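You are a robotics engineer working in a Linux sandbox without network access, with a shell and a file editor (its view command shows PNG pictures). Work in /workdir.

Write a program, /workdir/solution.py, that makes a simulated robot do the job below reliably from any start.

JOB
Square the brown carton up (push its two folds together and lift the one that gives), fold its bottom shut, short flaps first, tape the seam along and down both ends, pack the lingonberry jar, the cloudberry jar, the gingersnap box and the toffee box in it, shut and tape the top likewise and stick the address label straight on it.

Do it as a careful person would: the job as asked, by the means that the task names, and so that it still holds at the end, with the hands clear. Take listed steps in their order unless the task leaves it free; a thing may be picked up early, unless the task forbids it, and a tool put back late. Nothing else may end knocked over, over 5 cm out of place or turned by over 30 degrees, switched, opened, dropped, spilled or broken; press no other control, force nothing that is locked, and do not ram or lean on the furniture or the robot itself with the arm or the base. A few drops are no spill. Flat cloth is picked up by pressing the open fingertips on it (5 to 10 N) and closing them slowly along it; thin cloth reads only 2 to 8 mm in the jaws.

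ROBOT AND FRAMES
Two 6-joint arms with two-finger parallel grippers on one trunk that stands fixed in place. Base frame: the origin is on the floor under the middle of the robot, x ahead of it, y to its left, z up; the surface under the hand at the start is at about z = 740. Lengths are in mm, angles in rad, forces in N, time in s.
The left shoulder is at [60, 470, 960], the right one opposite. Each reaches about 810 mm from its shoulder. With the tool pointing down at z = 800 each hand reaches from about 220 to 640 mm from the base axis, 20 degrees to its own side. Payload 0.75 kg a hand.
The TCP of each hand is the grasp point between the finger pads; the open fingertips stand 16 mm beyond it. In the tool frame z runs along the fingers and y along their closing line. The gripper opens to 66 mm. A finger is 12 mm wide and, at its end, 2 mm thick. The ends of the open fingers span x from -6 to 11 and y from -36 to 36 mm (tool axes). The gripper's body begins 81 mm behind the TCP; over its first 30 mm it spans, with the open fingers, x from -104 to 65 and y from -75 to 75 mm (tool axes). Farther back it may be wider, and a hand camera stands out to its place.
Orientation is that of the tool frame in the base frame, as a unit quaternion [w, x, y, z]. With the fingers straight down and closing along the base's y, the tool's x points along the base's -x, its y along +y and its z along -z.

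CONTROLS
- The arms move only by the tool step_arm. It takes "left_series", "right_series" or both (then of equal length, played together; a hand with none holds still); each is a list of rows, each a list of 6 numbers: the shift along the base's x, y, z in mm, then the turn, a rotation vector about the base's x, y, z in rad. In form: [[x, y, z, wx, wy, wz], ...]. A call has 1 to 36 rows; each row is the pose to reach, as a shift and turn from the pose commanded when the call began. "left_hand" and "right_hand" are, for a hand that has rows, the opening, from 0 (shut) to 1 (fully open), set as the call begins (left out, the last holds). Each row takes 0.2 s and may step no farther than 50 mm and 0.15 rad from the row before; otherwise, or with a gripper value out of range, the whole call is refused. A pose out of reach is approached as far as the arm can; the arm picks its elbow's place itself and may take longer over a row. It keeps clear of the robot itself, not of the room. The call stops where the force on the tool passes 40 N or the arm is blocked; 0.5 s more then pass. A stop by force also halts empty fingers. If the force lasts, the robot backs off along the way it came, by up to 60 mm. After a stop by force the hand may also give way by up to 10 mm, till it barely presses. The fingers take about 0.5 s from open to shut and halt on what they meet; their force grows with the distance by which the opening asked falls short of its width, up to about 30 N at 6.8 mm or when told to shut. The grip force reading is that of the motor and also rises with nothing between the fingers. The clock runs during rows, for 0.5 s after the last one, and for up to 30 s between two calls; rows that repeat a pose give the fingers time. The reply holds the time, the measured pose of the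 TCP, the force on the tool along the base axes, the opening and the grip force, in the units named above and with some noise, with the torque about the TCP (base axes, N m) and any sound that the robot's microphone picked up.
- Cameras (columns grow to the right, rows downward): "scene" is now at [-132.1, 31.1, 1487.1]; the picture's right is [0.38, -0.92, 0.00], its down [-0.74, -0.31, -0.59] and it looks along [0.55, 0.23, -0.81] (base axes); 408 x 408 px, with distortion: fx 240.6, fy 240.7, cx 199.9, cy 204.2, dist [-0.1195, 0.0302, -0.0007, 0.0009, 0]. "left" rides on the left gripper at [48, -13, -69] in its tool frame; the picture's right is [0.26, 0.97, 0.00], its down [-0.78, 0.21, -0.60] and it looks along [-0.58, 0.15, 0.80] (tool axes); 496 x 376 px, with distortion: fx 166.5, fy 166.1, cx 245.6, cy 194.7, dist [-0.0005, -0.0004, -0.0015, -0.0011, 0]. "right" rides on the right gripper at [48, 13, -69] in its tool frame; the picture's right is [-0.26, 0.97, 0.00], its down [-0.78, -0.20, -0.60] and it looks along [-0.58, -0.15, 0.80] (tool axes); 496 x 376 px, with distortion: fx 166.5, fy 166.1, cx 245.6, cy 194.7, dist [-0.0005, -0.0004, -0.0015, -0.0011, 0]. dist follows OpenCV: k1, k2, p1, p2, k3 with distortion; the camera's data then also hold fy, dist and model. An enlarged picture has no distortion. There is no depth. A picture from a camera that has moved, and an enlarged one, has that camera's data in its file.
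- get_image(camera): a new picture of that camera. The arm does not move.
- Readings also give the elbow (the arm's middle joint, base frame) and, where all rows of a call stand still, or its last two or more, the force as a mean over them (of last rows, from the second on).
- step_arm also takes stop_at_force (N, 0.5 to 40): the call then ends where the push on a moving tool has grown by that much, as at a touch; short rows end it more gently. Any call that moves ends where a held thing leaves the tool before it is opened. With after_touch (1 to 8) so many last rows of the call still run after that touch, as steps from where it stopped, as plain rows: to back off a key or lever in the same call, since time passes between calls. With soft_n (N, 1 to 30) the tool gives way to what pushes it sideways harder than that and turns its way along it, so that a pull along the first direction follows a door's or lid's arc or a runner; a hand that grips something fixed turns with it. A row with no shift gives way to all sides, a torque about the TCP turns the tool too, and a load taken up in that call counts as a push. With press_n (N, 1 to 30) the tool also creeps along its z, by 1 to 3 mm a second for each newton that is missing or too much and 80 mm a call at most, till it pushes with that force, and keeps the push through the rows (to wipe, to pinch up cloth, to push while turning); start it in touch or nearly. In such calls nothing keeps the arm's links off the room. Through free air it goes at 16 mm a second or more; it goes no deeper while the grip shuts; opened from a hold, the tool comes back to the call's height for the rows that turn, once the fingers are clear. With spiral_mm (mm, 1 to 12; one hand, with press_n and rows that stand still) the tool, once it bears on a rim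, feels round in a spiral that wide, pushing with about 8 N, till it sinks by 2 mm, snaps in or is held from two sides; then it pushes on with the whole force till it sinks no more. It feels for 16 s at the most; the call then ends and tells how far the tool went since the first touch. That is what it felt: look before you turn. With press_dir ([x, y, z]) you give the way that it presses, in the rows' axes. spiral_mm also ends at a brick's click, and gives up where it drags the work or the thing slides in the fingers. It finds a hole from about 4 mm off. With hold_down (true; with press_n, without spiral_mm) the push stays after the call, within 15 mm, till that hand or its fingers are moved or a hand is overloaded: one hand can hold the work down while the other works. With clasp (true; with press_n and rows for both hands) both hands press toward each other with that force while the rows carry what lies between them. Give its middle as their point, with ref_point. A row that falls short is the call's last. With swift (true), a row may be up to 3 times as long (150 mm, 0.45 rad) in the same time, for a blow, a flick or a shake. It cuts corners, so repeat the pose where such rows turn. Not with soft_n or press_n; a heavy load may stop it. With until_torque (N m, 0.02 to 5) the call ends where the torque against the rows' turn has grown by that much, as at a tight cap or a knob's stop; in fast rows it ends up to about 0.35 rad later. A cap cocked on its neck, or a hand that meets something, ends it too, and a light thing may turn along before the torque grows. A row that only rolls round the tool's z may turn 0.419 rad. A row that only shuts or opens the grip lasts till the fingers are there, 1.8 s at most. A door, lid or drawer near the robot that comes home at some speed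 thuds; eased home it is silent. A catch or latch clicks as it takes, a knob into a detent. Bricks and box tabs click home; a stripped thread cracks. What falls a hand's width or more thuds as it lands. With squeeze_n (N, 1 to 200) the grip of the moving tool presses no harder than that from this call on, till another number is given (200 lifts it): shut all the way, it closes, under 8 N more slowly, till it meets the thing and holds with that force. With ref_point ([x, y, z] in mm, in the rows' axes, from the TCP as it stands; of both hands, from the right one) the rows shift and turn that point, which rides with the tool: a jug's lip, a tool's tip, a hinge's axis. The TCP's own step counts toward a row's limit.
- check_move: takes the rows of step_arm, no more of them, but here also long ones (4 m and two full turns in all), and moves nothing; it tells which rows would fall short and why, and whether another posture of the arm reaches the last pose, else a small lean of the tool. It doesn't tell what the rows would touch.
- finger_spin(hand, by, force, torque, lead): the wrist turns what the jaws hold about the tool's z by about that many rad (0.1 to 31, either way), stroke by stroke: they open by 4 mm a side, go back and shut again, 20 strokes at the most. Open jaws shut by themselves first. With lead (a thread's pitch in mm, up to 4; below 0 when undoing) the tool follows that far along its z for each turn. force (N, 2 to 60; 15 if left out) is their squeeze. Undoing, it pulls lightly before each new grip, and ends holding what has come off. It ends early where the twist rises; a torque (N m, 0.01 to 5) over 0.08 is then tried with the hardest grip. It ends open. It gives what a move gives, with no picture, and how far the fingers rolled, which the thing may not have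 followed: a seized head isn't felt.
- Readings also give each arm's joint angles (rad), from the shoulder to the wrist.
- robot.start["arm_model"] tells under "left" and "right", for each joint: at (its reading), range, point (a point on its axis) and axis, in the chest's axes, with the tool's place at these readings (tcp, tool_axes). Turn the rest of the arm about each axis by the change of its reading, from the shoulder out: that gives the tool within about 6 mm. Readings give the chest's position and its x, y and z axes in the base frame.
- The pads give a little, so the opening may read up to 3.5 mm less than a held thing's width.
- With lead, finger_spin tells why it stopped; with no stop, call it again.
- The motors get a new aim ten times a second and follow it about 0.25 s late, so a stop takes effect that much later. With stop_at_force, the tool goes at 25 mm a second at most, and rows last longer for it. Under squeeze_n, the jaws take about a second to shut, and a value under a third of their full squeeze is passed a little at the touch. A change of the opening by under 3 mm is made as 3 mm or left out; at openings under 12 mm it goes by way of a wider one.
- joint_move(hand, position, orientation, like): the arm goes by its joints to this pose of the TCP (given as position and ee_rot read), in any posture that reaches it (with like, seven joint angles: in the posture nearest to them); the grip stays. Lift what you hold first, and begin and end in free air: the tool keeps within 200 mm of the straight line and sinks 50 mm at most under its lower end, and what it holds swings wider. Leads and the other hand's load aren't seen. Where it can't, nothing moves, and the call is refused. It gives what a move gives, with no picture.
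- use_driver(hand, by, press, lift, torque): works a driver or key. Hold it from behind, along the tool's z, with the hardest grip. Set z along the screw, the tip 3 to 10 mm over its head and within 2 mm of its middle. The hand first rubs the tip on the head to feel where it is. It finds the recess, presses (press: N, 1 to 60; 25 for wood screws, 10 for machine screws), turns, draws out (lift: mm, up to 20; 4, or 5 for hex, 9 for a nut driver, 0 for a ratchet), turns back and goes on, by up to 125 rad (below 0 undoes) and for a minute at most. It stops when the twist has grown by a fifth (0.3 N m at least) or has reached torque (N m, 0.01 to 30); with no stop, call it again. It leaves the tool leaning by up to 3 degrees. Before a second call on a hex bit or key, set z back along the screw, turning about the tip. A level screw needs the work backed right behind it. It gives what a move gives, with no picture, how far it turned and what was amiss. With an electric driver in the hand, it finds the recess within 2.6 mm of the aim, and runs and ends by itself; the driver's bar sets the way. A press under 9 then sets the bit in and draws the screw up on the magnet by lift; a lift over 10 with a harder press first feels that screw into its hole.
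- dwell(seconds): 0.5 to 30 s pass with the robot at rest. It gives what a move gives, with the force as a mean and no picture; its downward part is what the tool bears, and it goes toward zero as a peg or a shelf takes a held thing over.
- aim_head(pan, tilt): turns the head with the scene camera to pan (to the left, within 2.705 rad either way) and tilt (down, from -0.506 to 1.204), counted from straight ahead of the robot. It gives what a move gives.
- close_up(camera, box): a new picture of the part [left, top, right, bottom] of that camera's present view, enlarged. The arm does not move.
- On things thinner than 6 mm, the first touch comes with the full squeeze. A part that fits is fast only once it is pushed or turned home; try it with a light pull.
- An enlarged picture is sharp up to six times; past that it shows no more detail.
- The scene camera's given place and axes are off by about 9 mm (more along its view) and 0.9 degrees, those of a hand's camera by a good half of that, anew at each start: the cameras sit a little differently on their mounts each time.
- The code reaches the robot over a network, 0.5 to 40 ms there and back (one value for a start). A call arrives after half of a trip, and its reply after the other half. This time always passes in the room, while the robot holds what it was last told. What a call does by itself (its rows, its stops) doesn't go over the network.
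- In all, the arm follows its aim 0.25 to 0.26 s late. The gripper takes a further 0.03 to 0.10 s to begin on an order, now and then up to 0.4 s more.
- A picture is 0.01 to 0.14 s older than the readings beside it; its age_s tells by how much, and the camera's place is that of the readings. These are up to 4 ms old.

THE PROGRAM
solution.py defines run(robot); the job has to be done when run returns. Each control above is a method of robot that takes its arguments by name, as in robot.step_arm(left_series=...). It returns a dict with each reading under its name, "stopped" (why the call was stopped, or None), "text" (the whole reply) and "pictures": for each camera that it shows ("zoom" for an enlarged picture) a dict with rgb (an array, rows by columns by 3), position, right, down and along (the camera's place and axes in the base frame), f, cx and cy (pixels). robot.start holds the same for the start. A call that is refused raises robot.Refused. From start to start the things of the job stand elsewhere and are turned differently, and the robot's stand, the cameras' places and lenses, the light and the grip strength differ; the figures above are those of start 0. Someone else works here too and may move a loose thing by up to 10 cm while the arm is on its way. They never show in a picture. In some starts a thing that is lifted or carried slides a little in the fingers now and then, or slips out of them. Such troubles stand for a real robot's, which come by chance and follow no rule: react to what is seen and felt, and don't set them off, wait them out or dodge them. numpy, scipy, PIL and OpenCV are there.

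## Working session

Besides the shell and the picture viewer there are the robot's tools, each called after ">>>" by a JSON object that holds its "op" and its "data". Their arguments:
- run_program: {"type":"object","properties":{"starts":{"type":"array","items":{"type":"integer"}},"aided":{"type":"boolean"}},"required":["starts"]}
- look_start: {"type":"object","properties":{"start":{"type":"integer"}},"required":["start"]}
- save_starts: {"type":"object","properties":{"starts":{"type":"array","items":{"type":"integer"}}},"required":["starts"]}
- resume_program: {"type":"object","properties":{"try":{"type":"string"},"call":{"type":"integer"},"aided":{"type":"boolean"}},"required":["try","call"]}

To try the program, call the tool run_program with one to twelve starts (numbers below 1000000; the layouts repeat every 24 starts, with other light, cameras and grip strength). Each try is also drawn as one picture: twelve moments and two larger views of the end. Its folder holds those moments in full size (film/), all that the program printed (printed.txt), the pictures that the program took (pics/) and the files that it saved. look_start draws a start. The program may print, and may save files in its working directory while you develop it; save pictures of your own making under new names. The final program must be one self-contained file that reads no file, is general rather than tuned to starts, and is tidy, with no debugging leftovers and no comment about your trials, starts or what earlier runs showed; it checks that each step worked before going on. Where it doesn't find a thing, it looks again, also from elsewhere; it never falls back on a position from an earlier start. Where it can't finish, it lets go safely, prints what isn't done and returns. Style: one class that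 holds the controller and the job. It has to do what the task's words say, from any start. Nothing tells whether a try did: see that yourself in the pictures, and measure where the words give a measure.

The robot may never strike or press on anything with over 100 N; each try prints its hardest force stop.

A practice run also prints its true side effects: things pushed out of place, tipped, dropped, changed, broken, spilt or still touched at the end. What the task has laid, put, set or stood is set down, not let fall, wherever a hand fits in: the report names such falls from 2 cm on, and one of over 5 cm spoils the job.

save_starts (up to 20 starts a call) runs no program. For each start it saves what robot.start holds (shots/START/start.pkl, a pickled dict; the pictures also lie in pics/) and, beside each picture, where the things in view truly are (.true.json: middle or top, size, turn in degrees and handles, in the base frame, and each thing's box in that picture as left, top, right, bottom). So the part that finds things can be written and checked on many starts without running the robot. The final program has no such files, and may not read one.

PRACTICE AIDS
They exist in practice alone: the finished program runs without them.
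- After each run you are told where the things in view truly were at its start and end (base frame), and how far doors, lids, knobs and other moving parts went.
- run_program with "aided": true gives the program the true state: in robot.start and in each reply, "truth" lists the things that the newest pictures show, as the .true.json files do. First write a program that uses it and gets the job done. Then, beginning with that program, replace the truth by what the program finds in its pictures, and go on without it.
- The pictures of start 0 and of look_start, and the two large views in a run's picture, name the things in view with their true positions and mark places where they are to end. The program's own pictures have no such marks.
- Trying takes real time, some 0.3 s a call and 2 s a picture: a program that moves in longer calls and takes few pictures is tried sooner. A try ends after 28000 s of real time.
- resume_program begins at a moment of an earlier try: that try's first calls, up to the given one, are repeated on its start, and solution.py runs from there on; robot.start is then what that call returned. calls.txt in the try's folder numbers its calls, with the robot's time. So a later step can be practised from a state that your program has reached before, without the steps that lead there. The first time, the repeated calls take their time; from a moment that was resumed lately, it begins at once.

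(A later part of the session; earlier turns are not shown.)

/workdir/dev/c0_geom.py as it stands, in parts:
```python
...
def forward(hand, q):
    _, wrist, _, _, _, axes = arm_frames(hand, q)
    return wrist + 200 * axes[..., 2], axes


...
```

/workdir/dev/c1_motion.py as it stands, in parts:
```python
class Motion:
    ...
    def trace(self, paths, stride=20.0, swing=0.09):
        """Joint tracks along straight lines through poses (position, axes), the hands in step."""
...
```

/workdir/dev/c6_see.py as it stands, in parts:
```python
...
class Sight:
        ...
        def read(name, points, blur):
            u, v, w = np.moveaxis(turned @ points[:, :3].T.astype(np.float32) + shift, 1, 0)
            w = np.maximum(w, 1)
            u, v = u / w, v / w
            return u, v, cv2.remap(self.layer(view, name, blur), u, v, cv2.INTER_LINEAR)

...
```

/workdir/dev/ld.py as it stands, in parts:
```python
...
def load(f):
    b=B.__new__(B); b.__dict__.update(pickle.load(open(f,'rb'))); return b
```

```bash
cd /workdir/dev; cat c4_shape.py
```

```text
CARD = 3.5
SIZES = dict(zip(ITEMS, (vec(85, 50, 40), vec(70, 45, 35), vec(52, 52, 66), vec(52, 52, 66))))
SIDES = ('near', 'right', 'far', 'left')
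END = 103.5                                 # from the carton's middle to the outside of an end wall
BOTTOM_UP, UPRIGHT = 175.0, 105.5           # height of the shut end above the table
ROLLER, ROLLER_RADIUS = vec(141.5, -50.5, 0), 12.0
FIRST, LAST = 158.0, -168.0                 # where the roller begins and ends on the carton's outline
SPLAYED = vec(-58, 0, -58, 0)                # where the flaps rest while the carton is packed
ASTRIDE = 58.0                              # the opening of the hand that folds the bottom's first long flap
CLASPING = {'left': 0, 'right': 40}          # the openings of the hands that clasp the carton
HOLDING = 40.0                              # the opening of the hand that holds the taped flaps down, clear of the creases
TAPING = {'left': 1, 'right': -1}           # the sides to which the wrists are bent
FLAT = 12.0                                 # the lean up to which the carton counts as flat
ROLLS = (0, 9, -9, 18, -18, 25, -25)         # how far the left hand may be rolled to take a box
GAPE = 12.0                                 # how much wider than an item the hand opens
HANDLE = 22.0                               # the width of the tape gun's handle
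LABEL = vec(76, 114)
LABEL_PLACE = -26.0                         # how far from the seam its middle goes
LABEL_PINCH = 14.0                          # how far the fingertips reach onto it
GUN_HEIGHT = 29.0                           # of its middle plane when it lies on its side
GUN = [block((-153, -29, -18), (-14, -7, 18)), block((-14, -16, -27), (94, 33, 29)), block((16, -46, -27), (64, 63, 29)),
       block((-2, -34, -27), (82, 51, 29)), block((70, -45, -29), (135, -20, 29)), block((128, -63, -29), (154, -26, 29))]
GUN_PINCH = (vec(-38, -18, -4), tool(180))  # the hand on the handle, its camera toward the nose
GUN_GRASP = relative(GUN_PINCH, (np.zeros(3), np.eye(3)))


def lying_carton(x, y, yaw, lean=90.0, shut=False):
    """The carton on a long wall whose middle is at x, y; its `upper` end faces the robot."""
    floor = (vec(x, y, TABLE), rz(yaw))
    return {'floor': floor, 'frame': within(floor, (vec(70 * cos(lean), 0, CARD + 70 * sin(lean)), rx(90))), 'lean': lean,
            'upper': np.zeros(4), 'lower': np.full(4, 90.0 * shut), 'top': None}


def yaw_of(frame):
    return bearing(frame[1][:, 0])


def squared(flat, shove, slide=35.0):
    """The flat carton once it is squared up; it slides some way farther than it is shoved."""
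    return lying_carton(*(flat['floor'][0] + (shove + slide) * flat['floor'][1][:, 0])[:2], yaw_of(flat['floor']))


def item_boxes(name, frame):
    x, y, z = SIZES[name] / 2
    if 'jar' in name:
        return placed(frame, [(np.zeros(3), rz(a), vec(x, 0.42 * y, z)) for a in (0, 45, 90, 135)])
    return placed(frame, [block((-x, -y, -z), (x, y, z))])


def standing_carton(x, y, yaw, top, upper=(0, 0, 0, 0), lean=90.0):
    floor = (vec(x, y, TABLE), rz(yaw))
    return {'floor': floor, 'frame': raised(floor, top - 54), 'lean': lean, 'upper': vec(*upper),
            'lower': np.full(4, 90.0 * (top == UPRIGHT)), 'top': top}


def carton_panels(carton):
    """Walls and flaps as boxes, by side and part."""
    slant = 70 * vec(cos(carton['lean']), sin(carton['lean']), 0)
    panels = {}
    for k, side in enumerate(SIDES):
        long, way = k % 2 == 0, 1 if k in (1, 2) else -1
        half, height = (100, 50.5) if long else (70, 47.0)
        wall = within(carton['frame'], (way * (slant if long else vec(100, 0, 0)),
                                        rz(180 * (k // 2) + (0 if long else carton['lean']))))
        panels[side, 'wall'] = placed(wall, [block((-half, -CARD, -height), (half, 0, height))])[0]
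        for part, way in (('upper', 1), ('lower', -1)):
            hinge = within(wall, (way * height * UP, rx(-way * carton[part][k])))
            panels[side, part] = placed(hinge, [block((2.5 - half, -CARD, 0), (half - 2.5, 0, 70 * way))])[0]
    return panels


def carton_boxes(carton, *without):
    """The carton's panels, but for the upper flaps of the sides named."""
    return [b for (side, part), b in carton_panels(carton).items() if part != 'upper' or side not in without]


def on_floor(carton, poses):
    """A list of {hand: pose} in the carton's floor frame as a path for each hand."""
    return {h: [within(carton['floor'], p[h]) for p in poses] for h in poses[0]}


def lifted(poses, by):
    return {h: raised(p, by) for h, p in poses.items()}


def facing(hand, dip, skew=0.0, roll=0.0):
    """Tool axes, in the carton's floor frame, of a hand that points at the carton from its own end."""
    return tool(90 + 90 * SIDE[hand] + skew, dip, roll)


def carried(carton, goal, lift):
    """The carton's frames on the way to a goal frame, with its lowest edge `lift` above the table."""
    corners = (skin(carton_boxes(carton), 500) - carton['frame'][0]) @ carton['frame'][1]
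    frames = [between(carton['frame'], goal, part) for part in np.linspace(0, 1, 9)]
    return [carton['frame'], *[(vec(*p[:2], TABLE + lift - (corners @ r[2]).min()), r) for p, r in frames], goal]


def outline(top, way):
    """The roller's middle, and the outward normal, `way` mm from the middle of the seam, over the edge and down the end."""
    flat, radius = END - 6, ROLLER_RADIUS + 5
    angle = np.clip((abs(way) - flat) / radius, 0, math.pi / 2)
    normal = vec(np.sign(way) * math.sin(angle), 0, math.cos(angle))
    down = max(0.0, abs(way) - flat - radius * math.pi / 2)
    return vec(np.clip(way, -flat, flat), 0, top - 5 - down) + radius * normal, normal


def leading(axes, normal, spots):
    """Of the tool's spots the one that first meets a face with this normal."""
    return min(spots, key=lambda s: normal @ axes @ vec(*s))


def span(frames, carton):
    """Points on the carton at each of its frames."""
    points = (skin(carton_boxes(carton), 45) - carton['frame'][0]) @ carton['frame'][1]
    return np.array([p + points @ r.T for p, r in frames])


class Moves:
    # ------------------------------------------------- the hands at the carton
    # Poses are in the carton's floor frame: x along it to the right, y away from the robot, z up from the table.

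    @staticmethod
    def at_fold(hand, lean, squeeze, shove, across, dip, skew):
        """The left fingertips stop the left fold, and the right ones push the right fold up along its arc, while both
        shove the carton to the right. Past square, it rocks up on its right lower edge between them."""
        rock = np.interp(lean, (108, 150), (0, 34))
        along, out = (vec(cos(a), 0, sin(a)) for a in (lean - rock, lean - rock + 90))
        if hand == 'left':
            dip = np.interp(lean, (30, 80, 90, 112, 150), (dip, 42, 42, 37, 15))
            point = vec(min(0, 1.3 * squeeze) - np.interp(lean, (45, 88), (200, 202)), 0, 10.5 * cos(dip))
            if lean > 88:
                point = 200 * vec(-cos(rock), 0, sin(rock)) + 11 * along + 0.5 * out + 4 * UP
        else:
            dip, skew = np.interp(lean, (10, 30), (dip, 55)), np.interp(lean, (20, 80), (skew, 0))
            point = 140 * along + vec(-squeeze, 0, 2)
            if lean > 88:
                point = np.interp(lean, (115, 135), (140, 130)) * along + 3 * out + 4 * UP
        return reaching(vec(100 + np.interp(lean, (30, 80), (0, shove)), across, 0) + point, facing(hand, dip, -SIDE[hand] * skew), TOE)

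    @staticmethod
    def on_flat(hand, x, dip, skew):
        return reaching(vec(x, 0, np.interp(x, (-100, 40), (7, 12))), facing(hand, dip, skew), HEEL)

    @staticmethod
    def at_short_flap(hand, top, angle, skew):
        """The upper finger of the open hand on a short flap; the lower one stays outside the wall."""
        dip, radius = np.interp(angle, (90, 135, 145), (58, 66, 70)), np.interp(angle, (90, 105), (52, 50))
        side = SIDE[hand]
        axes = facing(hand, dip, skew, 90 * side)
        normal = vec(side * cos(angle), 0, sin(angle))
        point = vec(side * (100 - radius * sin(angle)), 0, top - 7 + radius * cos(angle)) + CARD * normal
        return reaching(point, axes, leading(axes, normal, [(5, y * np.sign(axes[2, 1]), TIP) for y in (33, 35)]))

    @staticmethod
    def at_long_flap(hand, top, angle, radius, side, skew, dip, inside=False):
        """The shut hand on the near flap (side -1) or on the far one. A flap that leans out is lifted by its edge."""
        axes = facing(hand, dip, skew * side * SIDE[hand])
        normal = vec(0, side * cos(angle), sin(angle))
        point = vec(SIDE[hand] * np.interp(angle, (45, 80), (0, 8)), side * (70 - radius * sin(angle)), top - CARD + radius * cos(angle))
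        corners = [(x, y, TIP) for x in (TOE[0], HEEL[0]) for y in (-3, 3)]
        if inside:
            return reaching(point, axes, leading(axes, -normal, corners))
        if angle < 0:
            point, normal = vec(0, side * (70 - 76 * sin(angle)), top - CARD + 70 * cos(angle) + radius - 70), vec(0, side, 0)
        return reaching(point + CARD * normal, axes, leading(axes, normal, corners))

    @staticmethod
    def astride(hand, top, angle, radius, side, skew, dip):
        """The inner finger of the open hand on a long flap; the outer one, lower down, keeps the wall from giving way."""
        axes = rx(-22 * side) @ facing(hand, dip, skew * side * SIDE[hand])
        normal = vec(0, side * cos(angle), sin(angle))
        point = vec(SIDE[hand] * 6, side * (70 - radius * sin(angle)), top - CARD + radius * cos(angle)) + CARD * normal
        inner = -side * np.sign(axes[1, 1]) * (ASTRIDE / 2 + 1)
        return reaching(point, axes, leading(axes, normal, [(x, inner, TIP) for x in (TOE[0], HEEL[0])]))

    @staticmethod
    def on_top(top, height, x, y, skew, dip):
        """The open left hand on the shut flaps."""
        return reaching(vec(x, y, top + height), facing('left', dip, skew), HEEL)

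    @staticmethod
    def at_seam(grasp, top, way, lean, off=0.0, y=0.0, tilt=0.0):
        """The right hand with the gun's roller `off` the carton's outline; at lean 0 the gun's nose points down.
        On the left end wall, a tilt lifts the wrist."""
        middle, normal = outline(top, way)
        axes = rx(-np.interp(lean, (35, 60), (0, tilt))) @ np.column_stack([(sin(lean), 0, -cos(lean)), (cos(lean), 0, sin(lean)), (0, -1, 0)])
        return carrier((middle + off * normal + vec(0, y, 0) - axes @ ROLLER, axes), grasp)

    def cutting(self, grasp, top):
        """The gun so far above the tape's end that its blade has cut the tape."""
        return raised(self.at_seam(grasp, top, LAST, 65, 22), 150)

    @staticmethod
    def at_end_wall(hand, frame, gap, roll, tilt):
        """The fingertips at an end wall, for a frame that lies midway between the hands and rolls with the carton.
        The right hand rolls along and bears the carton, so it has to stay about level: steep fingertips slip."""
        normal = SIDE[hand] * frame[1][:, 0]
        axes = (frame[1] if hand == 'right' else rz(yaw_of(frame))) @ facing(hand, 0, 0, -SIDE[hand] * roll)
        if hand == 'right' and -axes[2, 0] * sin(tilt) > 0.22:
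            tilt = math.degrees(math.asin(-0.22 / axes[2, 0]))
        axes = axes @ ry(tilt)
        return reaching(frame[0] + (END + gap) * normal, axes, leading(axes, normal, [TOE, HEEL]))

    # ------------------------------------------------------------ the variants

    @staticmethod
    def ways_of_each(carton, keys, poses):
        """For each hand its variants: poses(hand, *key) in the carton's floor frame, entered from above."""
        def ways(hand):
            for key in keys[hand]:
                path = [within(carton['floor'], p) for p in poses(hand, *key)]
                yield key, [raised(path[0], 55), *path]
        return {h: ways(h) for h in keys}

    def drag_ways(self, carton, goal):
        """Fingertips press on the flat carton and drag it; it takes both hands to turn it."""
        frames = [relative(carton['floor'], between(carton['floor'], goal['floor'], t)) for t in np.linspace(0, 1, 5)]
        spots = {'left': (-40, -80), 'right': (160, 110)} if abs(yaw_of(frames[-1])) > 5 else {'right': (80,)}
        frames = frames if len(spots) == 2 else [(position, np.eye(3)) for position, _ in frames]
        keys = {h: list(itertools.product(own, (70, 55, 45), (0, 25, 50, -25))) for h, own in spots.items()}
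        return self.ways_of_each(carton, keys, lambda h, *key: [within(f, self.on_flat(h, *key)) for f in frames])

    def square_ways(self, carton, shove):
        def ways(across):
            keys = {h: [(across, d, s) for s in (0, 20, 38) for d in dips] for h, dips in (('left', (66, 62)), ('right', (55, 62)))}
            return self.ways_of_each(carton, keys, lambda h, *key: [self.at_fold(h, *s, shove, *key) for s in stations])

        stations = [(carton['lean'], -14)] + [s for s in ((10, 8), (30, 5), (80, 2), (110, 0), (130, 0), (146, 0)) if s[0] > carton['lean']]
        return tuple(map(ways, (0, -25, 25)))

    def short_flap_ways(self, carton):
        return self.ways_of_each(carton, dict.fromkeys(HANDS, ((0,), (12,), (-12,), (-22,))),
                                 lambda h, skew: [self.at_short_flap(h, carton['top'], a, skew) for a in (-25, 30, 90, 135, 160)])

    def long_flap_path(self, carton, hand, side, skew, dip, x=0.0):
        top, start = carton['top'], min(0, carton['upper'][1 + side])
        stations = [(part * start, 55) for part in (1, 0.7, 0.35) if start < -12 or part == 1]
        stations += [(0, 55), (20, 55), (45, 55), (60, 52), (75, 50), (95, 48)]
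        path = [self.at_long_flap(hand, top, *station, side, skew, dip) for station in stations]
        outside = path[0][0] + vec(0, 20 * side, -2), path[0][1]
        return [within(carton['floor'], (p + vec(SIDE[hand] * x, 0, 0), r)) for p, r in (raised(outside, 70), outside, *path)]

    def astride_path(self, carton, hand, side, skew, dip):
        stations = ((min(0, carton['upper'][1 + side]), 55), (20, 55), (45, 54), (60, 50), (75, 46), (95, 43))
        path = [self.astride(hand, carton['top'], *station, side, skew, dip) for station in stations]
        outside = path[0][0] + vec(0, 20 * side, -2), path[0][1]
        return [within(carton['floor'], pose) for pose in (raised(outside, 70), outside, *path)]

    def long_flap_ways(self, carton, hand, side):
        for x, dip, skew in itertools.product((0, 16, 32), (50, 60), (12, 0, 25, -12)):
            yield (skew, dip, x), {hand: self.long_flap_path(carton, hand, side, skew, dip, x)}

    def second_flap_rooms(self, carton, without=()):
        """For each hand and side that the long flaps may be begun with, the room for the other hand on the other side."""
        return {(h, side): self.room_for(self.long_flap_ways(carton, OTHER[h], -side), 0, -30, without) for side in (-1, 1) for h in HANDS}

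    def first_flap_ways(self, carton, without=()):
< truncated lines 259-345 >
... gun_ways(gun, grasp=GUN_GRASP):
        """The right hand takes the lying gun by its handle and rolls it up on its nose, so that it can't swivel.
        If it has swivelled all the same, the table turns it back while it is rolled down again."""
        swivel = max(1.0, math.degrees(np.linalg.norm(turn_of(grasp[1] @ GUN_GRASP[1].T))))
        path = [carrier((vec(*gun[0][:2], TABLE + 63 * sin(a) + GUN_HEIGHT * cos(a)), gun[1] @ rx(a)),
                        between(GUN_GRASP, grasp, min(1, (12 + 0.6 * a) / swivel))) for a in (0, 22, 34, 46, 58, 66)]
        for skew, lean in ((0, 0), (6, 0), (-6, 0), (6, 6), (12, 6), (12, 12), (16, 16), (-12, 0)):
            first = path[0][0] + 20 * sin(lean) * UP, gun[1] @ rx(lean) @ rz(skew) @ gun[1].T @ path[0][1]
            yield (skew, lean), {'right': [raised(first, 70), first, *path[1:-1], raised(path[-1], 130)]}

    def gun_ways_back(self, gun):
        """To where the gun lay, or a little farther from the robot's base."""
        places = [(gun[0] + vec(shift, 0, 0), gun[1]) for shift in (0, 11, 22)]
        places = [p for p in places if p is places[0] or gaps(skin(placed(p, GUN), 20)[None], self.obstacles('gun'))[0] > 8]
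        for ways in zip(*[self.gun_ways(place, self.grasp) for place in places]):
            for place, (_, paths) in zip(places, ways):
                yield place, {'right': paths['right'][::-1]}

    @staticmethod
    def item_grasp(name, dip):
        """The tool's pose in an item's frame."""
        return vec(0, 0, SIZES[name][2] / 2 - (12 if 'jar' in name else 7)), tool(0, dip)

    def item_ways(self, hand, name, frame, dips, rolls):
        """Down onto an item, or onto its place, from above. A box may be taken with the hand rolled to one side."""
        toward = bearing(frame[0] - shoulder_of(hand))
        yaws = toward + np.arange(0, 360, 30) if 'jar' in name else yaw_of(frame) + vec(0, 180)
        for roll, dip in itertools.product((0,) if 'jar' in name else rolls, dips):
            for yaw in sorted(yaws, key=lambda a: abs(wrap(a - toward))):
                position, axes = within((frame[0], rz(yaw)), self.item_grasp(name, dip))
                pose = reaching(position + 11 * axes[:, 2] + abs(roll) / 12 * UP, rz(yaw) @ rx(roll) @ rz(-yaw) @ axes, 11 * UP)
                yield dip, {hand: [raised(pose, 75), pose]}

    def packing_ways(self, name, dip):
        """The jars go in the middle, and the boxes at the ends, where the hand has to lean inward with them."""
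        half, end = SIZES[name] / 2, 1 - 2 * (len(self.packed) % 2)
        for heading in (90, -90):
            if 'jar' in name:
                frames = [(vec(0, y * end, 5 + half[2]), rz(heading)) for y in (32, 30)]
            else:
                frames = [within((vec(x * end, y * np.sign(heading), 8), ry(-lean * end)), (vec(end * half[1], 0, half[2]), rz(heading)))
                          for x, lean in ((42, 22), (39, 22), (41, 26), (38, 18)) for y in (60 - half[0], 50 - half[0])]
            for frame in frames:
                frame = within(self.carton['floor'], frame)
                pose = within(frame, self.item_grasp(name, dip))
                yield frame, {'right': [raised(pose, 185), raised(pose, 60), pose]}

    @staticmethod
    def label_grasp(skew, dip, roll):
        """The tool's pose in the frame of the label's pinched end; x runs along the label."""
        return reaching(np.zeros(3), tool(skew, dip, roll), (4, 0, TIP))

    def peel_ways(self, label):
        """The left hand pinches the end of the label that hangs over the feeder's edge, and draws it off."""
        end = within(label, (vec(0, LABEL_PINCH - LABEL[1] / 2, 0), rz(90)))
        for dip, skew, roll in itertools.product((12, 20), (0, -15, 15, -30, 30, -45), (90, -90)):
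            pose = within(end, self.label_grasp(skew, dip, roll))
            path = [raised(backed(pose, 45), 30), backed(pose, 45), pose, raised(pose, 60), raised(pose, 130)]
            yield (skew, dip, roll), {'left': path}

    def laying_way(self, key):
        """The left hand brings the label over the carton, lays it on from its free end, and draws back."""
        free, slope = LABEL[1] - LABEL_PINCH, 33 - key[1]
        stations = [(-100, 95, 0), (20, 95, 0),
                    *[(free * (1 - cos(a)) - 2, free * sin(a), np.interp(a, (5, 30), (slope, 0))) for a in range(38, 1, -6)],
                    (-28, 3, slope), (-60, 12, slope), (-70, 50, slope)]
        ends = [(vec(x + LABEL_PINCH - LABEL[1] / 2, LABEL_PLACE, UPRIGHT + height), ry(tilt)) for x, height, tilt in stations]
        return [(key, {'left': [within(self.carton['floor'], within(end, self.label_grasp(*key))) for end in ends]})]

    @staticmethod
    def on_label(x, skew, dip):
        return reaching(vec(x, LABEL_PLACE, UPRIGHT), facing('right', dip, skew), HEEL)

    def wipe_ways(self):
        for dip, skew in itertools.product((55, 65, 45), (0, 12, -12)):
            yield (skew, dip), {'right': [within(self.carton['floor'], self.on_label(x, skew, dip)) for x in (50, -52)]}

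    # -------------------------------------------------------------- the places

    def foot_room(self, carton, frames, without=()):
        """How far the carton keeps from other things at these frames."""
        return gaps(span(frames, carton), self.obstacles('carton', *without)).min()

    def carrying_room(self, carton, goal):
        """The room on the way to a goal; the carton needn't keep farther from anything than it is now."""
        frames = carried(carton, goal['frame'], 12)
        return min(self.foot_room(carton, frames[1:]) + max(5, 15 - self.foot_room(carton, frames[:1])), self.foot_room(goal, frames[-1:]) + 5)

    @staticmethod
    def best_of(candidates, tests, enough, least=-12.0):
        """The first candidate that has enough room in all tests, else the one with the most: its room and itself."""
        best = (least, None)
        for candidate in candidates:
            room = np.inf
            for test in tests:
                room = min(room, test(candidate, best[0] + 1))
                if room <= best[0] + 1.5:
                    break
            else:
                best = (room, candidate)
                if room >= enough:
                    break
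        return best

    def room_for(self, ways, opening, beat, without=(), **options):
        room, _, paths, _ = self.choose(ways, self.obstacles('carton', *without), [], 12, beat, openings=for_both(opening), **options)
        return room if paths else -np.inf

    def rolling_room(self, carton, goal, beat):
        return self.room_for(self.clasp_ways(carton, goal), CLASPING, beat, kink=0.4)

    def standing_place(self, lying, top, beat=-12.0):
        """Where a lying carton can be stood up."""
        y, yaw = lying['floor'][0][1], yaw_of(lying['floor'])
        if self.room_for(self.pinch_ways(lying, lying), 30, beat) < beat:
            return -np.inf, None
        places = (standing_carton(u, v, w, top) for w in (yaw, -90) for v in (y, y + 40, y - 40) for u in (330, 300, 360, 275))
        return self.best_of(places, [lambda c, b: self.carrying_room(lying, c), lambda c, b: self.room_for(self.pinch_ways(lying, c), 30, max(b, beat))], 7)

    def turning_place(self, lying, top, beat=-12.0):
        """Where a lying carton can be turned to, so that a hand gets between it and the robot to stand it up."""
        def turned(goal, shift):
            return {**lying, **lying_carton(*(lying['floor'][0] + shift * rz((yaw + goal) / 2)[:, 0])[:2], goal, lying['lean'], top == UPRIGHT)}

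        yaw = yaw_of(lying['floor'])
        least = min(self.foot_room(lying, [lying['frame']]), 12)
        places = (turned(goal, shift) for shift in (0, 30, 60, -30, 90) for goal in (-45, -55, -35, -65) if goal > yaw + 5)
        return self.best_of(places, [
            lambda c, b: self.foot_room(lying, [between(lying['frame'], c['frame'], t) for t in (0.3, 0.6, 1)]) - least + 10,
            lambda c, b: self.standing_place(c, top, max(b, beat))[0],
            lambda c, b: self.room_for(self.turn_ways(lying, c), 0, max(b, beat))], 7, beat)

    def squaring_place(self, flat):
        """Where there is room to square the flat carton up, best also to stand it up, and how far to shove it."""
        x, y = within(flat['floor'], (vec(70, 0, 0), np.eye(3)))[0][:2]
        yaw = yaw_of(flat['floor'])
        moves = sorted(itertools.product(range(310, 491, 20), range(-160, 161, 20), {-90, -80, -70, -100, yaw}),
                       key=lambda m: math.hypot(m[0] - 440, m[1], 2 * (m[2] - yaw), 2 * (m[2] + 80)))
        places = [lying_carton(u - 70 * cos(w), y + v - 70 * sin(w), w, flat['lean']) for u, v, w in moves]
        least = min(self.foot_room(flat, [flat['frame']]) - 1, 8)
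        places = [flat] + [c for c in places if self.foot_room(flat, [between(flat['frame'], c['frame'], t) for t in (0.3, 0.6, 1)]) >= least]
        tests = [lambda c, b: self.room_for(self.square_ways(*c), 0, b),
                 lambda c, b: np.inf if c[0] is flat else self.room_for(self.drag_ways(flat, c[0]), 66, b),
                 lambda c, b: self.foot_room(squared(*c), [squared(*c, 25)['frame']]),
                 lambda c, b: self.standing_place(squared(*c, 60), BOTTOM_UP, b)[0],
                 lambda c, b: self.standing_place(squared(*c, 15), BOTTOM_UP, b)[0]]
        best = self.best_of(((c, shove) for c in places if c['floor'][0][0] > 400 for shove in (45, 0, 80)), tests, 7, 4)
        if best[1] is None:
            tests[-2:] = [lambda c, b: max(place(squared(*c), BOTTOM_UP, b)[0] for place in (self.standing_place, self.turning_place))]
            best = self.best_of(((c, shove) for c in places for shove in (45, 0, 80)), tests, 6, -8)
        return best

    def lying_place(self, carton, beat=-12.0):
        """Where the carton, its bottom taped, can be rolled over and then stood up."""
        y = carton['floor'][0][1]
        places = (lying_carton(u, y + v, w, shut=True) for w in (-70, -85) for v in (-30, 0, -70) for u in (420, 400, 445, 380, 470))
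        return self.best_of(places, [
            lambda c, b: self.foot_room(carton, carried(carton, (c['frame'][0], c['frame'][1] @ rx(180)), 16)[1:]) + 5,
            lambda c, b: self.rolling_room(carton, c, max(b, beat)),
            lambda c, b: self.standing_place(c, UPRIGHT, max(b, beat) - 3)[0] + 3], 10)

    def working_place(self, top):
        """Where the hands have room to shut and tape the carton."""
        gone = ITEMS if top == UPRIGHT else ()
        free = self.obstacles('carton', 'gun', *gone)
        grips = {'left': 66, 'right': 22}
        shut = lambda c: {**c, 'upper': np.full(4, 90.0)}
        opened = lambda c: {**c, 'upper': SPLAYED * (top == UPRIGHT)}
        tests = [lambda c, b: self.foot_room(c, [c['frame']]) + 5,
                 lambda c, b: self.room_for(self.pinch_ways(c, c), 30, b - 5) + 5,
                 lambda c, b: self.last_end_way(shut(c), GUN_GRASP, free, min(b, 14))[0],
                 lambda c, b: self.room_for(self.short_flap_ways(c), 66, b - 5, gone) + 5,
                 lambda c, b: max(self.second_flap_rooms(opened(c), gone).values()) + 5,
                 lambda c, b: self.room_for(self.first_flap_ways(opened(c), gone), 50, b - 5, gone) + 5,
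                 lambda c, b: self.choose(self.first_end_ways(shut(c), GUN_GRASP), free, carton_boxes(shut(c)), 20, b, openings=grips,
                                          held={'right': placed(GUN_GRASP, GUN)}, bends=TAPING)[0]]
        if top == BOTTOM_UP:
            tests.append(lambda c, b: self.lying_place(shut(c), b - 5)[0] + 5)
        else:
            tests.append(lambda c, b: self.room_for(self.splay_ways(c), 0, b - 5) + 5)
        spots = sorted(itertools.product(range(300, 421, 20), range(-220, -39, 20), (-42, -50, -58, -66)),
                       key=lambda s: math.hypot(s[0] - 360, s[1] + 130, 4 * (s[2] + 50)))
        return self.best_of((standing_carton(*s, top) for s in spots), tests, 11 if top == BOTTOM_UP else 5.5)

    def item_in_hand(self, name, dip):
        return placed(relative(self.item_grasp(name, dip), (np.zeros(3), np.eye(3))), [block(-SIZES[name] / 2, SIZES[name] / 2)])

    def ways_in(self, name):
        """For each dip of the right hand that leaves it about the most room in the carton: the item's place and the path."""
        sides = [b for (_, part), b in carton_panels(self.carton).items() if part != 'lower']
        found = {dip: self.choose(self.packing_ways(name, dip), self.obstacles('carton', name) + sides, [], 6, bends={'right': 1},
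                                  openings={'right': SIZES[name][1] + 8}, held={'right': [] if 'jar' in name else self.item_in_hand(name, dip)})
                 for dip in (78, 85, 70, 62)}
        least = min(4, max(f[0] for f in found.values()) - 1)
        return {dip: (f[1], f[2]['right']) for dip, f in found.items() if f[0] >= least}

    def item_room(self, hand, name, frame, dips, beat=-np.inf, rolls=(0,)):
        return self.choose(self.item_ways(hand, name, frame, dips, rolls), self.obstacles(name), [], 6, beat,
                           openings={hand: SIZES[name][1] + GAPE}, bends={hand: 1})

    def free_places(self, name, spots, apart):
        """The item's frames at those spots where it stands firmly, on the table or on the board, and apart from other things."""
        half, others = SIZES[name] / 2, self.obstacles(name, 'board')
        for (x, y), yaw in itertools.product(spots, (0,) if 'jar' in name else (-90, -65, -115, -40)):
            points = vec(x, y, TABLE + 4) + skin([block(-half * (1, 1, 0), half * (1, 1, 0))], 30) @ rz(yaw).T
            beside = gaps(points[:, None], self.world['board']).min() > 10
            if beside or gaps((points[:, None] + vec(x, y, TABLE + 4)) / 2, self.world['board']).max() < -3.9:
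                if gaps((points + 15 * UP)[None], others, 100.0)[0] > apart:
                    yield vec(x, y, TABLE + 8 * (not beside) + half[2]), rz(yaw)

    def passing_place(self, name, left, right):
        """Where the left hand can set an item down for the right hand to take it, each at one of its dips."""
        spots = sorted(itertools.product(range(240, 481, 15), range(-210, 151, 15)), key=lambda p: math.hypot(p[0] - 300, p[1]))
        return self.best_of(self.free_places(name, spots, 18), [lambda f, b: self.item_room('right', name, f, right, b)[0],
                                                                lambda f, b: self.item_room('left', name, f, left, b)[0]], 6)

    def spare_place(self, name, dips):
        """Where the left hand can set an item down out of everything's way."""
        start = self.things[name][0]
        spots = sorted(itertools.product(range(270, 511, 20), range(120, 601, 20)), key=lambda p: math.dist(p, start[:2]))
        return self.best_of(self.free_places(name, spots, 75), [lambda f, b: self.item_room('left', name, f, dips, b)[0]], 6)
```

```bash
cd /workdir/runs; ls | wc -l; for d in $(ls | awk -F_ '$1>=95'); do if [ -f $d/log.txt ]; then n=$(grep -c "held thing left" $d/log.txt); if [ $n -gt 0 ]; then echo "$d: $(grep -A2 'held thing left' $d/log.txt | cut -c1-60 | tr '\n' '|' | cut -c1-300)"; fi; fi; done; ls | awk -F_ '$1>=105' | wc -l; ls 117_start165 | grep -v "png\|pkl"
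```

```text
214
116_start158: STOP 404 stopped in row 3 (left hand): the held thing left t|413    set lingon left [-150.   45.   33.] -104 tilt 0|== 414 pack 767s cpu 57|
117_start155: STOP 418 stopped in row 4 (left hand): the held thing left t|Mishap: the gingersnap box has slipped out.|430 830s carton 450 0.53 [ 362. -143.] -53 lean 92 [-74.  -1|
117_start163: STOP 381 stopped in row 5 (left hand): the held thing left t|Mishap: the gingersnap box has slipped out.|393 730s carton 450 0.54 [ 363. -141.] -52 lean 91 [-66.   2|--|STOP 411 stopped in row 3 (left hand): the held thing left t|415    set ginger left [-184.   27.   20.] 140 tilt 0|== 416 pack 766s
117_start165: STOP 310 stopped in row 16 (right hand): the held thing left|  >> 310 heard: thud|Mishap: the tape gun has slipped out.|--|STOP 457 stopped in row 8 (left hand): the held thing left t|Mishap: the gingersnap box has slipped out.|468 893s carton 450 0.55 [ 382. -141.] -52 lean 92 [-64.   2|
40
calls.txt
film
log.txt
pics
printed.txt
solution.py
```

```bash
cd /workdir/dev; sed -n 256,348p c4_shape.py
```

```text
        return {(h, side): self.room_for(self.long_flap_ways(carton, OTHER[h], -side), 0, -30, without) for side in (-1, 1) for h in HANDS}

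    def first_flap_ways(self, carton, without=()):
        """One hand folds a long flap. Meanwhile the other one holds the empty carton by the opposite flap,
        or keeps both short flaps of the packed one down."""
        top, panels, rooms = carton['top'], carton_panels(carton), self.second_flap_rooms(carton, without)
        rooms = {(h, side): room for (h, side), room in rooms.items() if carton['upper'][1 - side] < max(15, carton['upper'][1 + side] + 1)}
        beginnings = [key for key, room in rooms.items() if room >= min(max(rooms.values()), 6)]
        for dip, (hand, side), (lean, way), skew in itertools.product((50, 40), beginnings, ((90, -1), (80, 1), (90, 1), (80, -1)), (0, 12, -12)):
            other, k = OTHER[hand], 1 - side
            if top == UPRIGHT:
                hold = within(carton['floor'], reaching(vec(0, -26 * side, top - 19), tool(90 * way * side, lean), (5, 0, TIP)))
            else:
                hold = within(panels[SIDES[k], 'upper'], (vec(0, 0, 18), rz(-90 * k) @ facing(other, lean - 22 + 10 * way)))
            path = self.long_flap_path(carton, hand, side, skew, dip, 62) if top == UPRIGHT else self.astride_path(carton, hand, side, skew, dip)
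            yield (hand, side, skew, dip), {hand: path, other: [raised(hold, 85), hold]}

    def splay_ways(self, carton):
        """Each hand bends one long flap out of the way."""
        return tuple(self.ways_of_each(carton, {h: [(way * SIDE[h], s, d) for d in (50, 60) for s in (25, 12, 0, -12)] for h in HANDS},
                                       lambda h, *key: [self.at_long_flap(h, carton['top'], a, 55, *key, True) for a in (20, -30, -70, -110)])
                     for way in (1, -1))

    def first_end_ways(self, carton, grasp):
        top = carton['top']
        for lean in (-65, -55, -45):
            gun = [self.at_seam(grasp, top, *p) for p in ((FIRST, lean, 25), (FIRST, lean), (124, lean), (95, -10), (25, -5))]
            for hold in ((-12, 0, 0, 45), (-12, 0, 0, 37), (-12, 0, 15, 37)):
                yield (lean, hold), on_floor(carton, [{'left': self.on_top(top, 0, *hold), 'right': g} for g in gun])

    def last_end_way(self, carton, grasp, avoid, beat=-np.inf):
        """The room, the gun's last lean and its tilt, and the left hand's hold for the left end, where the arms cross.
        Leaning the gun less and tilting it lift the hand off the robot's base, but the blade must not reach the wall."""
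        top, walls, gun = carton['top'], carton_boxes(carton), placed(grasp, GUN)
        holds = list(itertools.product((10, -30), (0, 30), (-10, 15, -30, 35, -50), (45, 55, 35, 65)))
        best = (beat, None, None, None)
        for lean, tilt in ((78, 0), (78, 12), (74, 14), (70, 14)):
            stations = (-125, 78, 12), (-134, 78, -5), (LAST, lean)
            path = [self.at_seam(grasp, top, *p, tilt=tilt) for p in stations] + [self.cutting(grasp, top)]
            right, room = inverse('right', *map(np.array, zip(*[within(carton['floor'], p) for p in path])), TAPING['right'])
            room = min(room.min() - 10, self.clearance('right', right, avoid, walls, HANDLE, gun).min() + 16)
            if room > best[0] and best[0] < 15:
                poses = [[within(carton['floor'], self.on_top(top, z, *hold)) for hold in holds] for z in (-6, 40)]
                (left, reach), (_, above) = (inverse('left', *map(np.array, zip(*p)), TAPING['left']) for p in poses)
                reach = np.min([reach, above, self.clearance('left', left, avoid, walls, HOLDING, []) - 4], axis=0) + 10
                apart = self.clearance('left', left, [], self.arm_boxes('right', right[1], HANDLE, gun), HOLDING, []) - 4
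                rooms = np.minimum(np.minimum(apart, reach), room)
                k = np.argmax(rooms + 0.05 * np.minimum(np.minimum(apart, reach), 40))
                best = max(best, (rooms[k], lean, tilt, holds[k]), key=lambda b: b[0])
        return best

    def pinch_ways(self, carton, goal):
        """A hand pinches a flap and carries the carton to its goal."""
        frames = carried(carton, goal['frame'], 12)
        panels = carton_panels(carton)
        pinches = [(h, 2, 0, facing(h, dip)) for h in HANDS[::-1] for dip in (70, 55, 85)]
        if carton['top'] is None:
            pinches += [(h, 2 - SIDE[h], across * SIDE[h], rx(-90) @ tool(90, dip)) for h in HANDS[::-1]
                        for dip, across in ((48, -13), (35, 5), (25, 25))]
        for key, (hand, k, across, axes) in enumerate(pinches):
            pinch = within(relative(carton['frame'], panels[SIDES[k], 'upper']), (vec(across, 0, 18), rz(-90 * k) @ axes))
            path = [within(f, pinch) for f in frames]
            entry = backed((path[0][0] + 20 * carton['frame'][1][:, 2], path[0][1]), 36)
            yield key, {hand: [entry, *path, raised(path[-1], 50)]}

    def turn_ways(self, carton, goal):
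        """The shut fingertips, low on the end walls and off their middles, turn the lying carton to the left."""
        def poses(hand, dip, first, last):
            stations = [(frames[0], 22, first), *zip(frames, [0] * 5, np.linspace(first, last, 5)), (frames[-1], 22, last)]
            return [within(frame, reaching(SIDE[hand] * vec(END + gap, 34, 0) + 17 * UP, facing(hand, dip, skew), TOE)) for frame, gap, skew in stations]

        frames = [relative(carton['floor'], between(carton['floor'], goal['floor'], t)) for t in np.linspace(0, 1, 5)]
        keys = [(dip, *skews) for dip in (42, 48, 60) for skews in ((0, 0), (20, -20), (0, -20), (20, 0), (20, 20), (-20, -20))]
        return self.ways_of_each(carton, dict.fromkeys(HANDS, keys), poses)

    def clasp_ways(self, carton, goal):
        """The hands clasp the carton by its ends and roll it a quarter turn away from the robot, to its goal."""
        middle = relative(carton['frame'], (carton['frame'][0] + carton['floor'][1] @ vec(0, -24, 14), carton['floor'][1]))
        frames = [within(f, middle) for f in carried(carton, (goal['frame'][0], goal['frame'][1] @ rx(180)), 16)]
        keys = {'left': [(roll, tilt) for tilt in (48, 56, 40) for roll in (0, 25, -25)],
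                'right': ((90, 33), (90, 24), (90, 42), (70, 33), (55, 33))}

        def ways(hand):
            for key in keys[hand]:
                path = [self.at_end_wall(hand, f, gap, *key) for f, gap in ((frames[0], 22), *zip(frames, [0] * 11), (frames[-1], 22))]
                yield key, [raised(path[0], 40), *path, raised(path[-1], 40)]
        return {h: ways(h) for h in HANDS}

    @staticmethod
    def gun_ways(gun, grasp=GUN_GRASP):
        """The right hand takes the lying gun by its handle and rolls it up on its nose, so that it can't swivel.
        If it has swivelled all the same, the table turns it back while it is rolled down again."""
        swivel = max(1.0, math.degrees(np.linalg.norm(turn_of(grasp[1] @ GUN_GRASP[1].T))))
```

```bash
cd /workdir/dev; cat > z1.py <<'EOF'
import pickle,sys,glob,numpy as np
exec(open('c0_geom.py').read())
s,a,b,h=sys.argv[1],int(sys.argv[2]),int(sys.argv[3]),sys.argv[4]
d=sorted(glob.glob(f'../runs/*_start{s}'))[-1]
np.set_printoptions(precision=1,suppress=True,linewidth=170)
for t in pickle.load(open(d+'/trace.pkl','rb')):
    if a<=t['n']<=b:
        p,R=forward(h,t[h]['q'])[-1] if isinstance(forward(h,t[h]['q']),list) else forward(h,t[h]['q'])[:2]
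        print(t['n'],t['name'][:5],'%.1f'%t['t'],np.round(p),'z',np.round(R[:,2],2),'y',np.round(R[:,1],2),'w',t[h]['w'],'F',t[h]['F'].round(),(t['stop'] or '')[:60],t['heard'][:20])
EOF
grep -n "^def " c0_geom.py | head -50; cat c1_motion.py
```

```text
30:def for_both(value):
34:def vec(*values):
38:def unit(v):
42:def turn(rotvec):
46:def turn_of(matrix):
50:def about(axis, degrees):
62:def rx(degrees):
66:def ry(degrees):
70:def rz(degrees):
74:def cos(degrees):
78:def sin(degrees):
82:def bearing(v):
86:def wrap(degrees, period=360.0):
90:def tool(heading, dip=90.0, roll=0.0):
96:def reaching(point, axes, spot):
101:def raised(pose, by):
105:def backed(pose, by):
109:def within(frame, pose):
114:def relative(frame, pose):
118:def carrier(thing, grasp):
124:def between(a, b, part):
128:def shoulder_of(hand):
132:def arm_frames(hand, q):
142:def forward(hand, q):
147:def inverse(hand, position, axes, bend):
165:def subdivide(paths, stride, swing):
182:def joint_axes(hand, q):
190:def joint_torques(pivots, directions, point, force):
195:def arm_weight(hand, q):
203:def block(low, high):
209:def placed(frame, boxes):
213:def skin(boxes, step):
222:def rims(boxes):
231:def gaps(points, boxes, far=60.0):
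247:def project(view, points):
260:def rays(view, pixels):
269:def on_level(view, pixels, z):
274:def displaced(view, position, rotation):
279:def resample(view, points):
class Motion:
    SAG = vec(0, -3.9, -1.8, -12, -3, 0) / 1000           # rad for each N m of the arm's weight
    RUB = vec(2.4, 9.0, 8.3, 2.8, 4.1, 3.1) / 1000        # rad that a joint trails its command
    GIVE = vec(5.5, 4.2, 2.6, 11, 9, 60) / 1000           # rad for each N m of a load
    RUB_LOADED = vec(0, 1.5, 0, 0, 0, 0) / 1000           # and more for each N m

    def init_motion(self, robot):
        self.robot = robot
        self.reading = robot.start
        self.joint_error = {h: np.zeros(6) for h in HANDS}
        self.mount_error = {c: np.zeros(6) for c in HANDS + ('scene',)}
        self.aim, self.sent, self.slack, self.trim = {}, {}, {}, {}
        self.grasp = None
        self.push = {}
        self.opening = {h: 66.0 for h in HANDS}
        self.held = {h: [] for h in HANDS}
        self.world, self.things, self.wood = {'board': []}, {}, {}
        for hand in HANDS:
            self.restart(hand)
            self.resync(hand)

    # ------------------------------------------------------------------ arms

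    def call(self, name, **arguments):
        reply = getattr(self.robot, name)(**arguments)
        if 'left_position' in reply:
            self.reading = reply
        return reply

    def heard(self):
        return ' '.join(line for line in self.reading['text'].splitlines() if line.startswith('heard'))

    def read_joints(self, hand):
        return np.delete(np.array(self.reading[hand + '_joint angles'], float), 2)

    def joints(self, hand):
        return self.read_joints(hand) + self.joint_error[hand]

    def pose(self, hand):
        return forward(hand, self.joints(hand))

    def aimed(self, hand):
        return forward(hand, self.aim[hand])

    def width(self, hand):
        return self.reading[hand + '_gripper_width']

    def restart(self, hand):
        """Take the arm's present pose as the commanded one."""
        self.aim[hand] = self.joints(hand)
        self.sent[hand] = self.read_joints(hand)
        self.slack[hand] = np.zeros(6)
        self.trim[hand] = np.zeros(6)

    def resync(self, hand):
        """In free air: reckon the commanded pose anew from the reading."""
        self.aim[hand] = self.joints(hand)
        self.trim[hand] = np.zeros(6)
        self.sent[hand] = self.order(hand, self.aim[hand])

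    def order(self, hand, q):
        """The joint command that brings the soft, rubbing joints to the true angles q."""
        self.slack[hand] = np.clip(self.slack[hand] + (q - self.aim[hand]) / 0.002, -1, 1)
        self.trim[hand] = self.trim[hand] * np.exp(-np.abs(q - self.aim[hand]) / 0.08)
        self.aim[hand] = q
        weight = arm_weight(hand, q)
        order = q - self.joint_error[hand] + self.SAG * weight + self.trim[hand]
        if hand == 'right' and self.grasp is not None:
            order = order + self.GIVE * joint_torques(*joint_axes(hand, q), within(forward(hand, q), self.grasp)[0], 4.0 * UP)
        if hand in self.push:
            order = order + self.GIVE * joint_torques(*joint_axes(hand, q), *within(forward(hand, q), self.push[hand]))
        return order + self.slack[hand] * (self.RUB + self.RUB_LOADED * np.abs(weight))

    def send(self, orders, grips=None, **options):
        """Play lists of joint commands; says whether the arms went through without a stop."""
        hands = list(orders)
        self.opening.update(grips or {})
        last = {h: self.sent[h] for h in hands}
        rows = []
        for step in zip(*orders.values()):
            step = dict(zip(hands, step))
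            parts = max(self.row_count(h, last[h], step[h]) for h in hands)
            rows += [{h: last[h] + (step[h] - last[h]) * (k + 1) / parts for h in hands} for k in range(parts)]
            last = step
        while rows:
            series = {h: [] for h in hands}
            begin = {h: forward(h, self.sent[h]) for h in hands}
            count = 0
            for row in rows[:36]:
                poses = {h: forward(h, row[h]) for h in hands}
                turns = {h: turn_of(poses[h][1] @ begin[h][1].T) for h in hands}
                if max(np.linalg.norm(t) for t in turns.values()) > 2.8:
                    break
                for h in hands:
                    series[h].append([float(v) for v in (*(poses[h][0] - begin[h][0]), *turns[h])])
                count += 1
            arguments = {h + '_series': series[h] for h in hands}
            arguments.update({h + '_hand': float(np.clip(w / 66.0, 0, 1)) for h, w in (grips or {}).items()})
            if self.call('step_arm', **arguments, **options)['stopped']:
                for h in hands:
                    self.restart(h)
                return False
            self.sent.update(rows[count - 1])
            rows = rows[count:]
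            if any(f'{h} hand out of reach' in self.reading['text'] and np.abs(self.sent[h] - self.read_joints(h)).max() > 0.1 for h in hands):
                for h in hands:
                    self.resync(h)
                return False
        return True

    @staticmethod
    def row_count(hand, q0, q1):
        p, r = forward(hand, np.linspace(q0, q1, 7))
        turns = turn_of(r[1:] @ np.swapaxes(r[:-1], 1, 2))
        return max(1, math.ceil(6 * max(np.linalg.norm(np.diff(p, axis=0), axis=1).max() / 46,
                                        np.linalg.norm(turns, axis=1).max() / 0.138)))

    def play(self, tracks, grips=None, rest=0, **options):
        """Play lists of true joint angles, one list a hand; the shorter list waits at its end."""
        length = max(len(t) for t in tracks.values()) + rest
        return self.send({h: [self.order(h, t[min(i, len(t) - 1)]) for i in range(length)] for h, t in tracks.items()}, grips, **options)

    def leap(self, hand, goals):
        """Go by the joints, the only sure way through the straight wrist, to the first posture that the robot accepts;
        gives its number, or None if the arm doesn't get there."""
        for k, q in enumerate(goals):
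            order = self.order(hand, q)
            position, axes = forward(hand, order)
            with contextlib.suppress(self.robot.Refused):
                went = not self.call('joint_move', hand=hand, position=position.tolist(), like=np.insert(order, 2, 0).tolist(),
                                     orientation=np.roll(Rotation.from_matrix(axes).as_quat(), 1).tolist())['stopped']
                self.sent[hand] = order
                break
        else:
            went = self.send({hand: list(np.linspace(self.sent[hand], order, 9)[1:])})
        if went and np.abs(self.joints(hand) - q).max() < 0.15:
            return k
        return self.resync(hand)

    def trace(self, paths, stride=20.0, swing=0.09):
        """Joint tracks along straight lines through poses (position, axes), the hands in step."""
        tracks = {}
        for hand, poses in subdivide({h: [self.aimed(h), *p] for h, p in paths.items()}, stride, swing).items():
            track, room = inverse(hand, *poses, np.sign(self.aim[hand][4]))
            if room[1:].min() < min(-11, room[0] - 1) or np.abs(np.diff(track, axis=0)).max() > 1.2:
                raise Failed(f'the {hand} hand cannot reach {np.round(paths[hand][-1][0])}')
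            tracks[hand] = list(track[1:])
        return tracks

    def follow(self, paths, stride=20.0, swing=0.09, grips=None, **options):
        """Go along straight lines through poses. The joints' friction can feign a push, so one stop is passed over."""
        tracks = self.trace(paths, stride, swing)
        if not self.play(tracks, grips, **options):
            done = int(np.argmin(sum(np.abs(np.array(t) - self.aim[h]).sum(axis=1) for h, t in tracks.items())))
            if not self.play({h: t[done:] for h, t in tracks.items()}, grips, **options):
                raise Failed(f'the {" or the ".join(paths)} hand is held up')

    def grip(self, grips, rows=3, **options):
        return self.send({h: [self.sent[h]] * rows for h in grips}, grips, **options)

    def bear(self, forces):
        """Let the fingertips press with about these forces, which turn with the hands, from now on; None ends it."""
        for share in (1, 0.75, 0.5):
            for hand, force in forces.items():
                self.push.pop(hand, None)
                if force is not None:
                    self.push[hand] = TIP * UP, share * self.aimed(hand)[1].T @ force
            if self.send({h: list(np.linspace(self.sent[h], self.order(h, self.aim[h]), 6)[1:]) for h in forces}):
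                return

    def lag(self, hand):
        """How far the TCP is behind its aim."""
        return self.aimed(hand)[0] - self.pose(hand)[0]

    def take_in(self, hand, part):
        """In free air: put a part of the lag down to the commanded pose, which is known only by reckoning."""
        position, axes = forward(hand, self.sent[hand])
        twist = turn_of(self.pose(hand)[1] @ self.aimed(hand)[1].T)
        axes = turn(part * twist * (np.linalg.norm(twist) > 0.025)) @ axes
        self.sent[hand] = inverse(hand, position - part * self.lag(hand), axes, np.sign(self.sent[hand][4]))[0]

    def settle(self, *hands, within=1.5):
        """In free air: take out what is left between aim and reading."""
        for _ in range(2):
            orders = {}
            for h in hands:
                miss = self.aim[h] - self.joints(h)
                if np.linalg.norm(self.lag(h)) > within or np.abs(miss).max() > 0.015 * within:
                    moving = np.abs(miss) > 0.002
                    self.trim[h] = self.trim[h] + np.where(moving, 0.8 * miss, 0)
                    self.slack[h] = np.where(moving, np.sign(miss), self.slack[h])
                    orders[h] = list(np.linspace(self.sent[h], self.order(h, self.aim[h]), 5)[1:])
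            if orders:
                self.send(orders)

    # --------------------------------------------------------------- cameras

    def corrected(self, camera, picture, q=None, joint_error=None, mount=None):
        """A picture with its camera's true place."""
        mount = self.mount_error[camera] if mount is None else mount
        if camera == 'scene':
            axes = np.column_stack([picture['right'], picture['down'], picture['along']])
            return displaced(picture, picture['position'] + axes @ mount[:3], axes @ turn(mount[3:]) @ axes.T)
        q = self.read_joints(camera) if q is None else q
        joint_error = self.joint_error[camera] if joint_error is None else joint_error
        (p0, r0), (p1, r1) = forward(camera, q), forward(camera, q + joint_error)
        return displaced(picture, p1 + r1 @ (r0.T @ (picture['position'] - p0) + mount[:3]), r1 @ turn(mount[3:]) @ r0.T)

    def picture(self, camera):
        return self.call('get_image', camera=camera)['pictures'][camera]

    def enlarged(self, camera, box):
        return self.call('close_up', camera=camera, box=[int(round(v)) for v in box])['pictures']['zoom']
```

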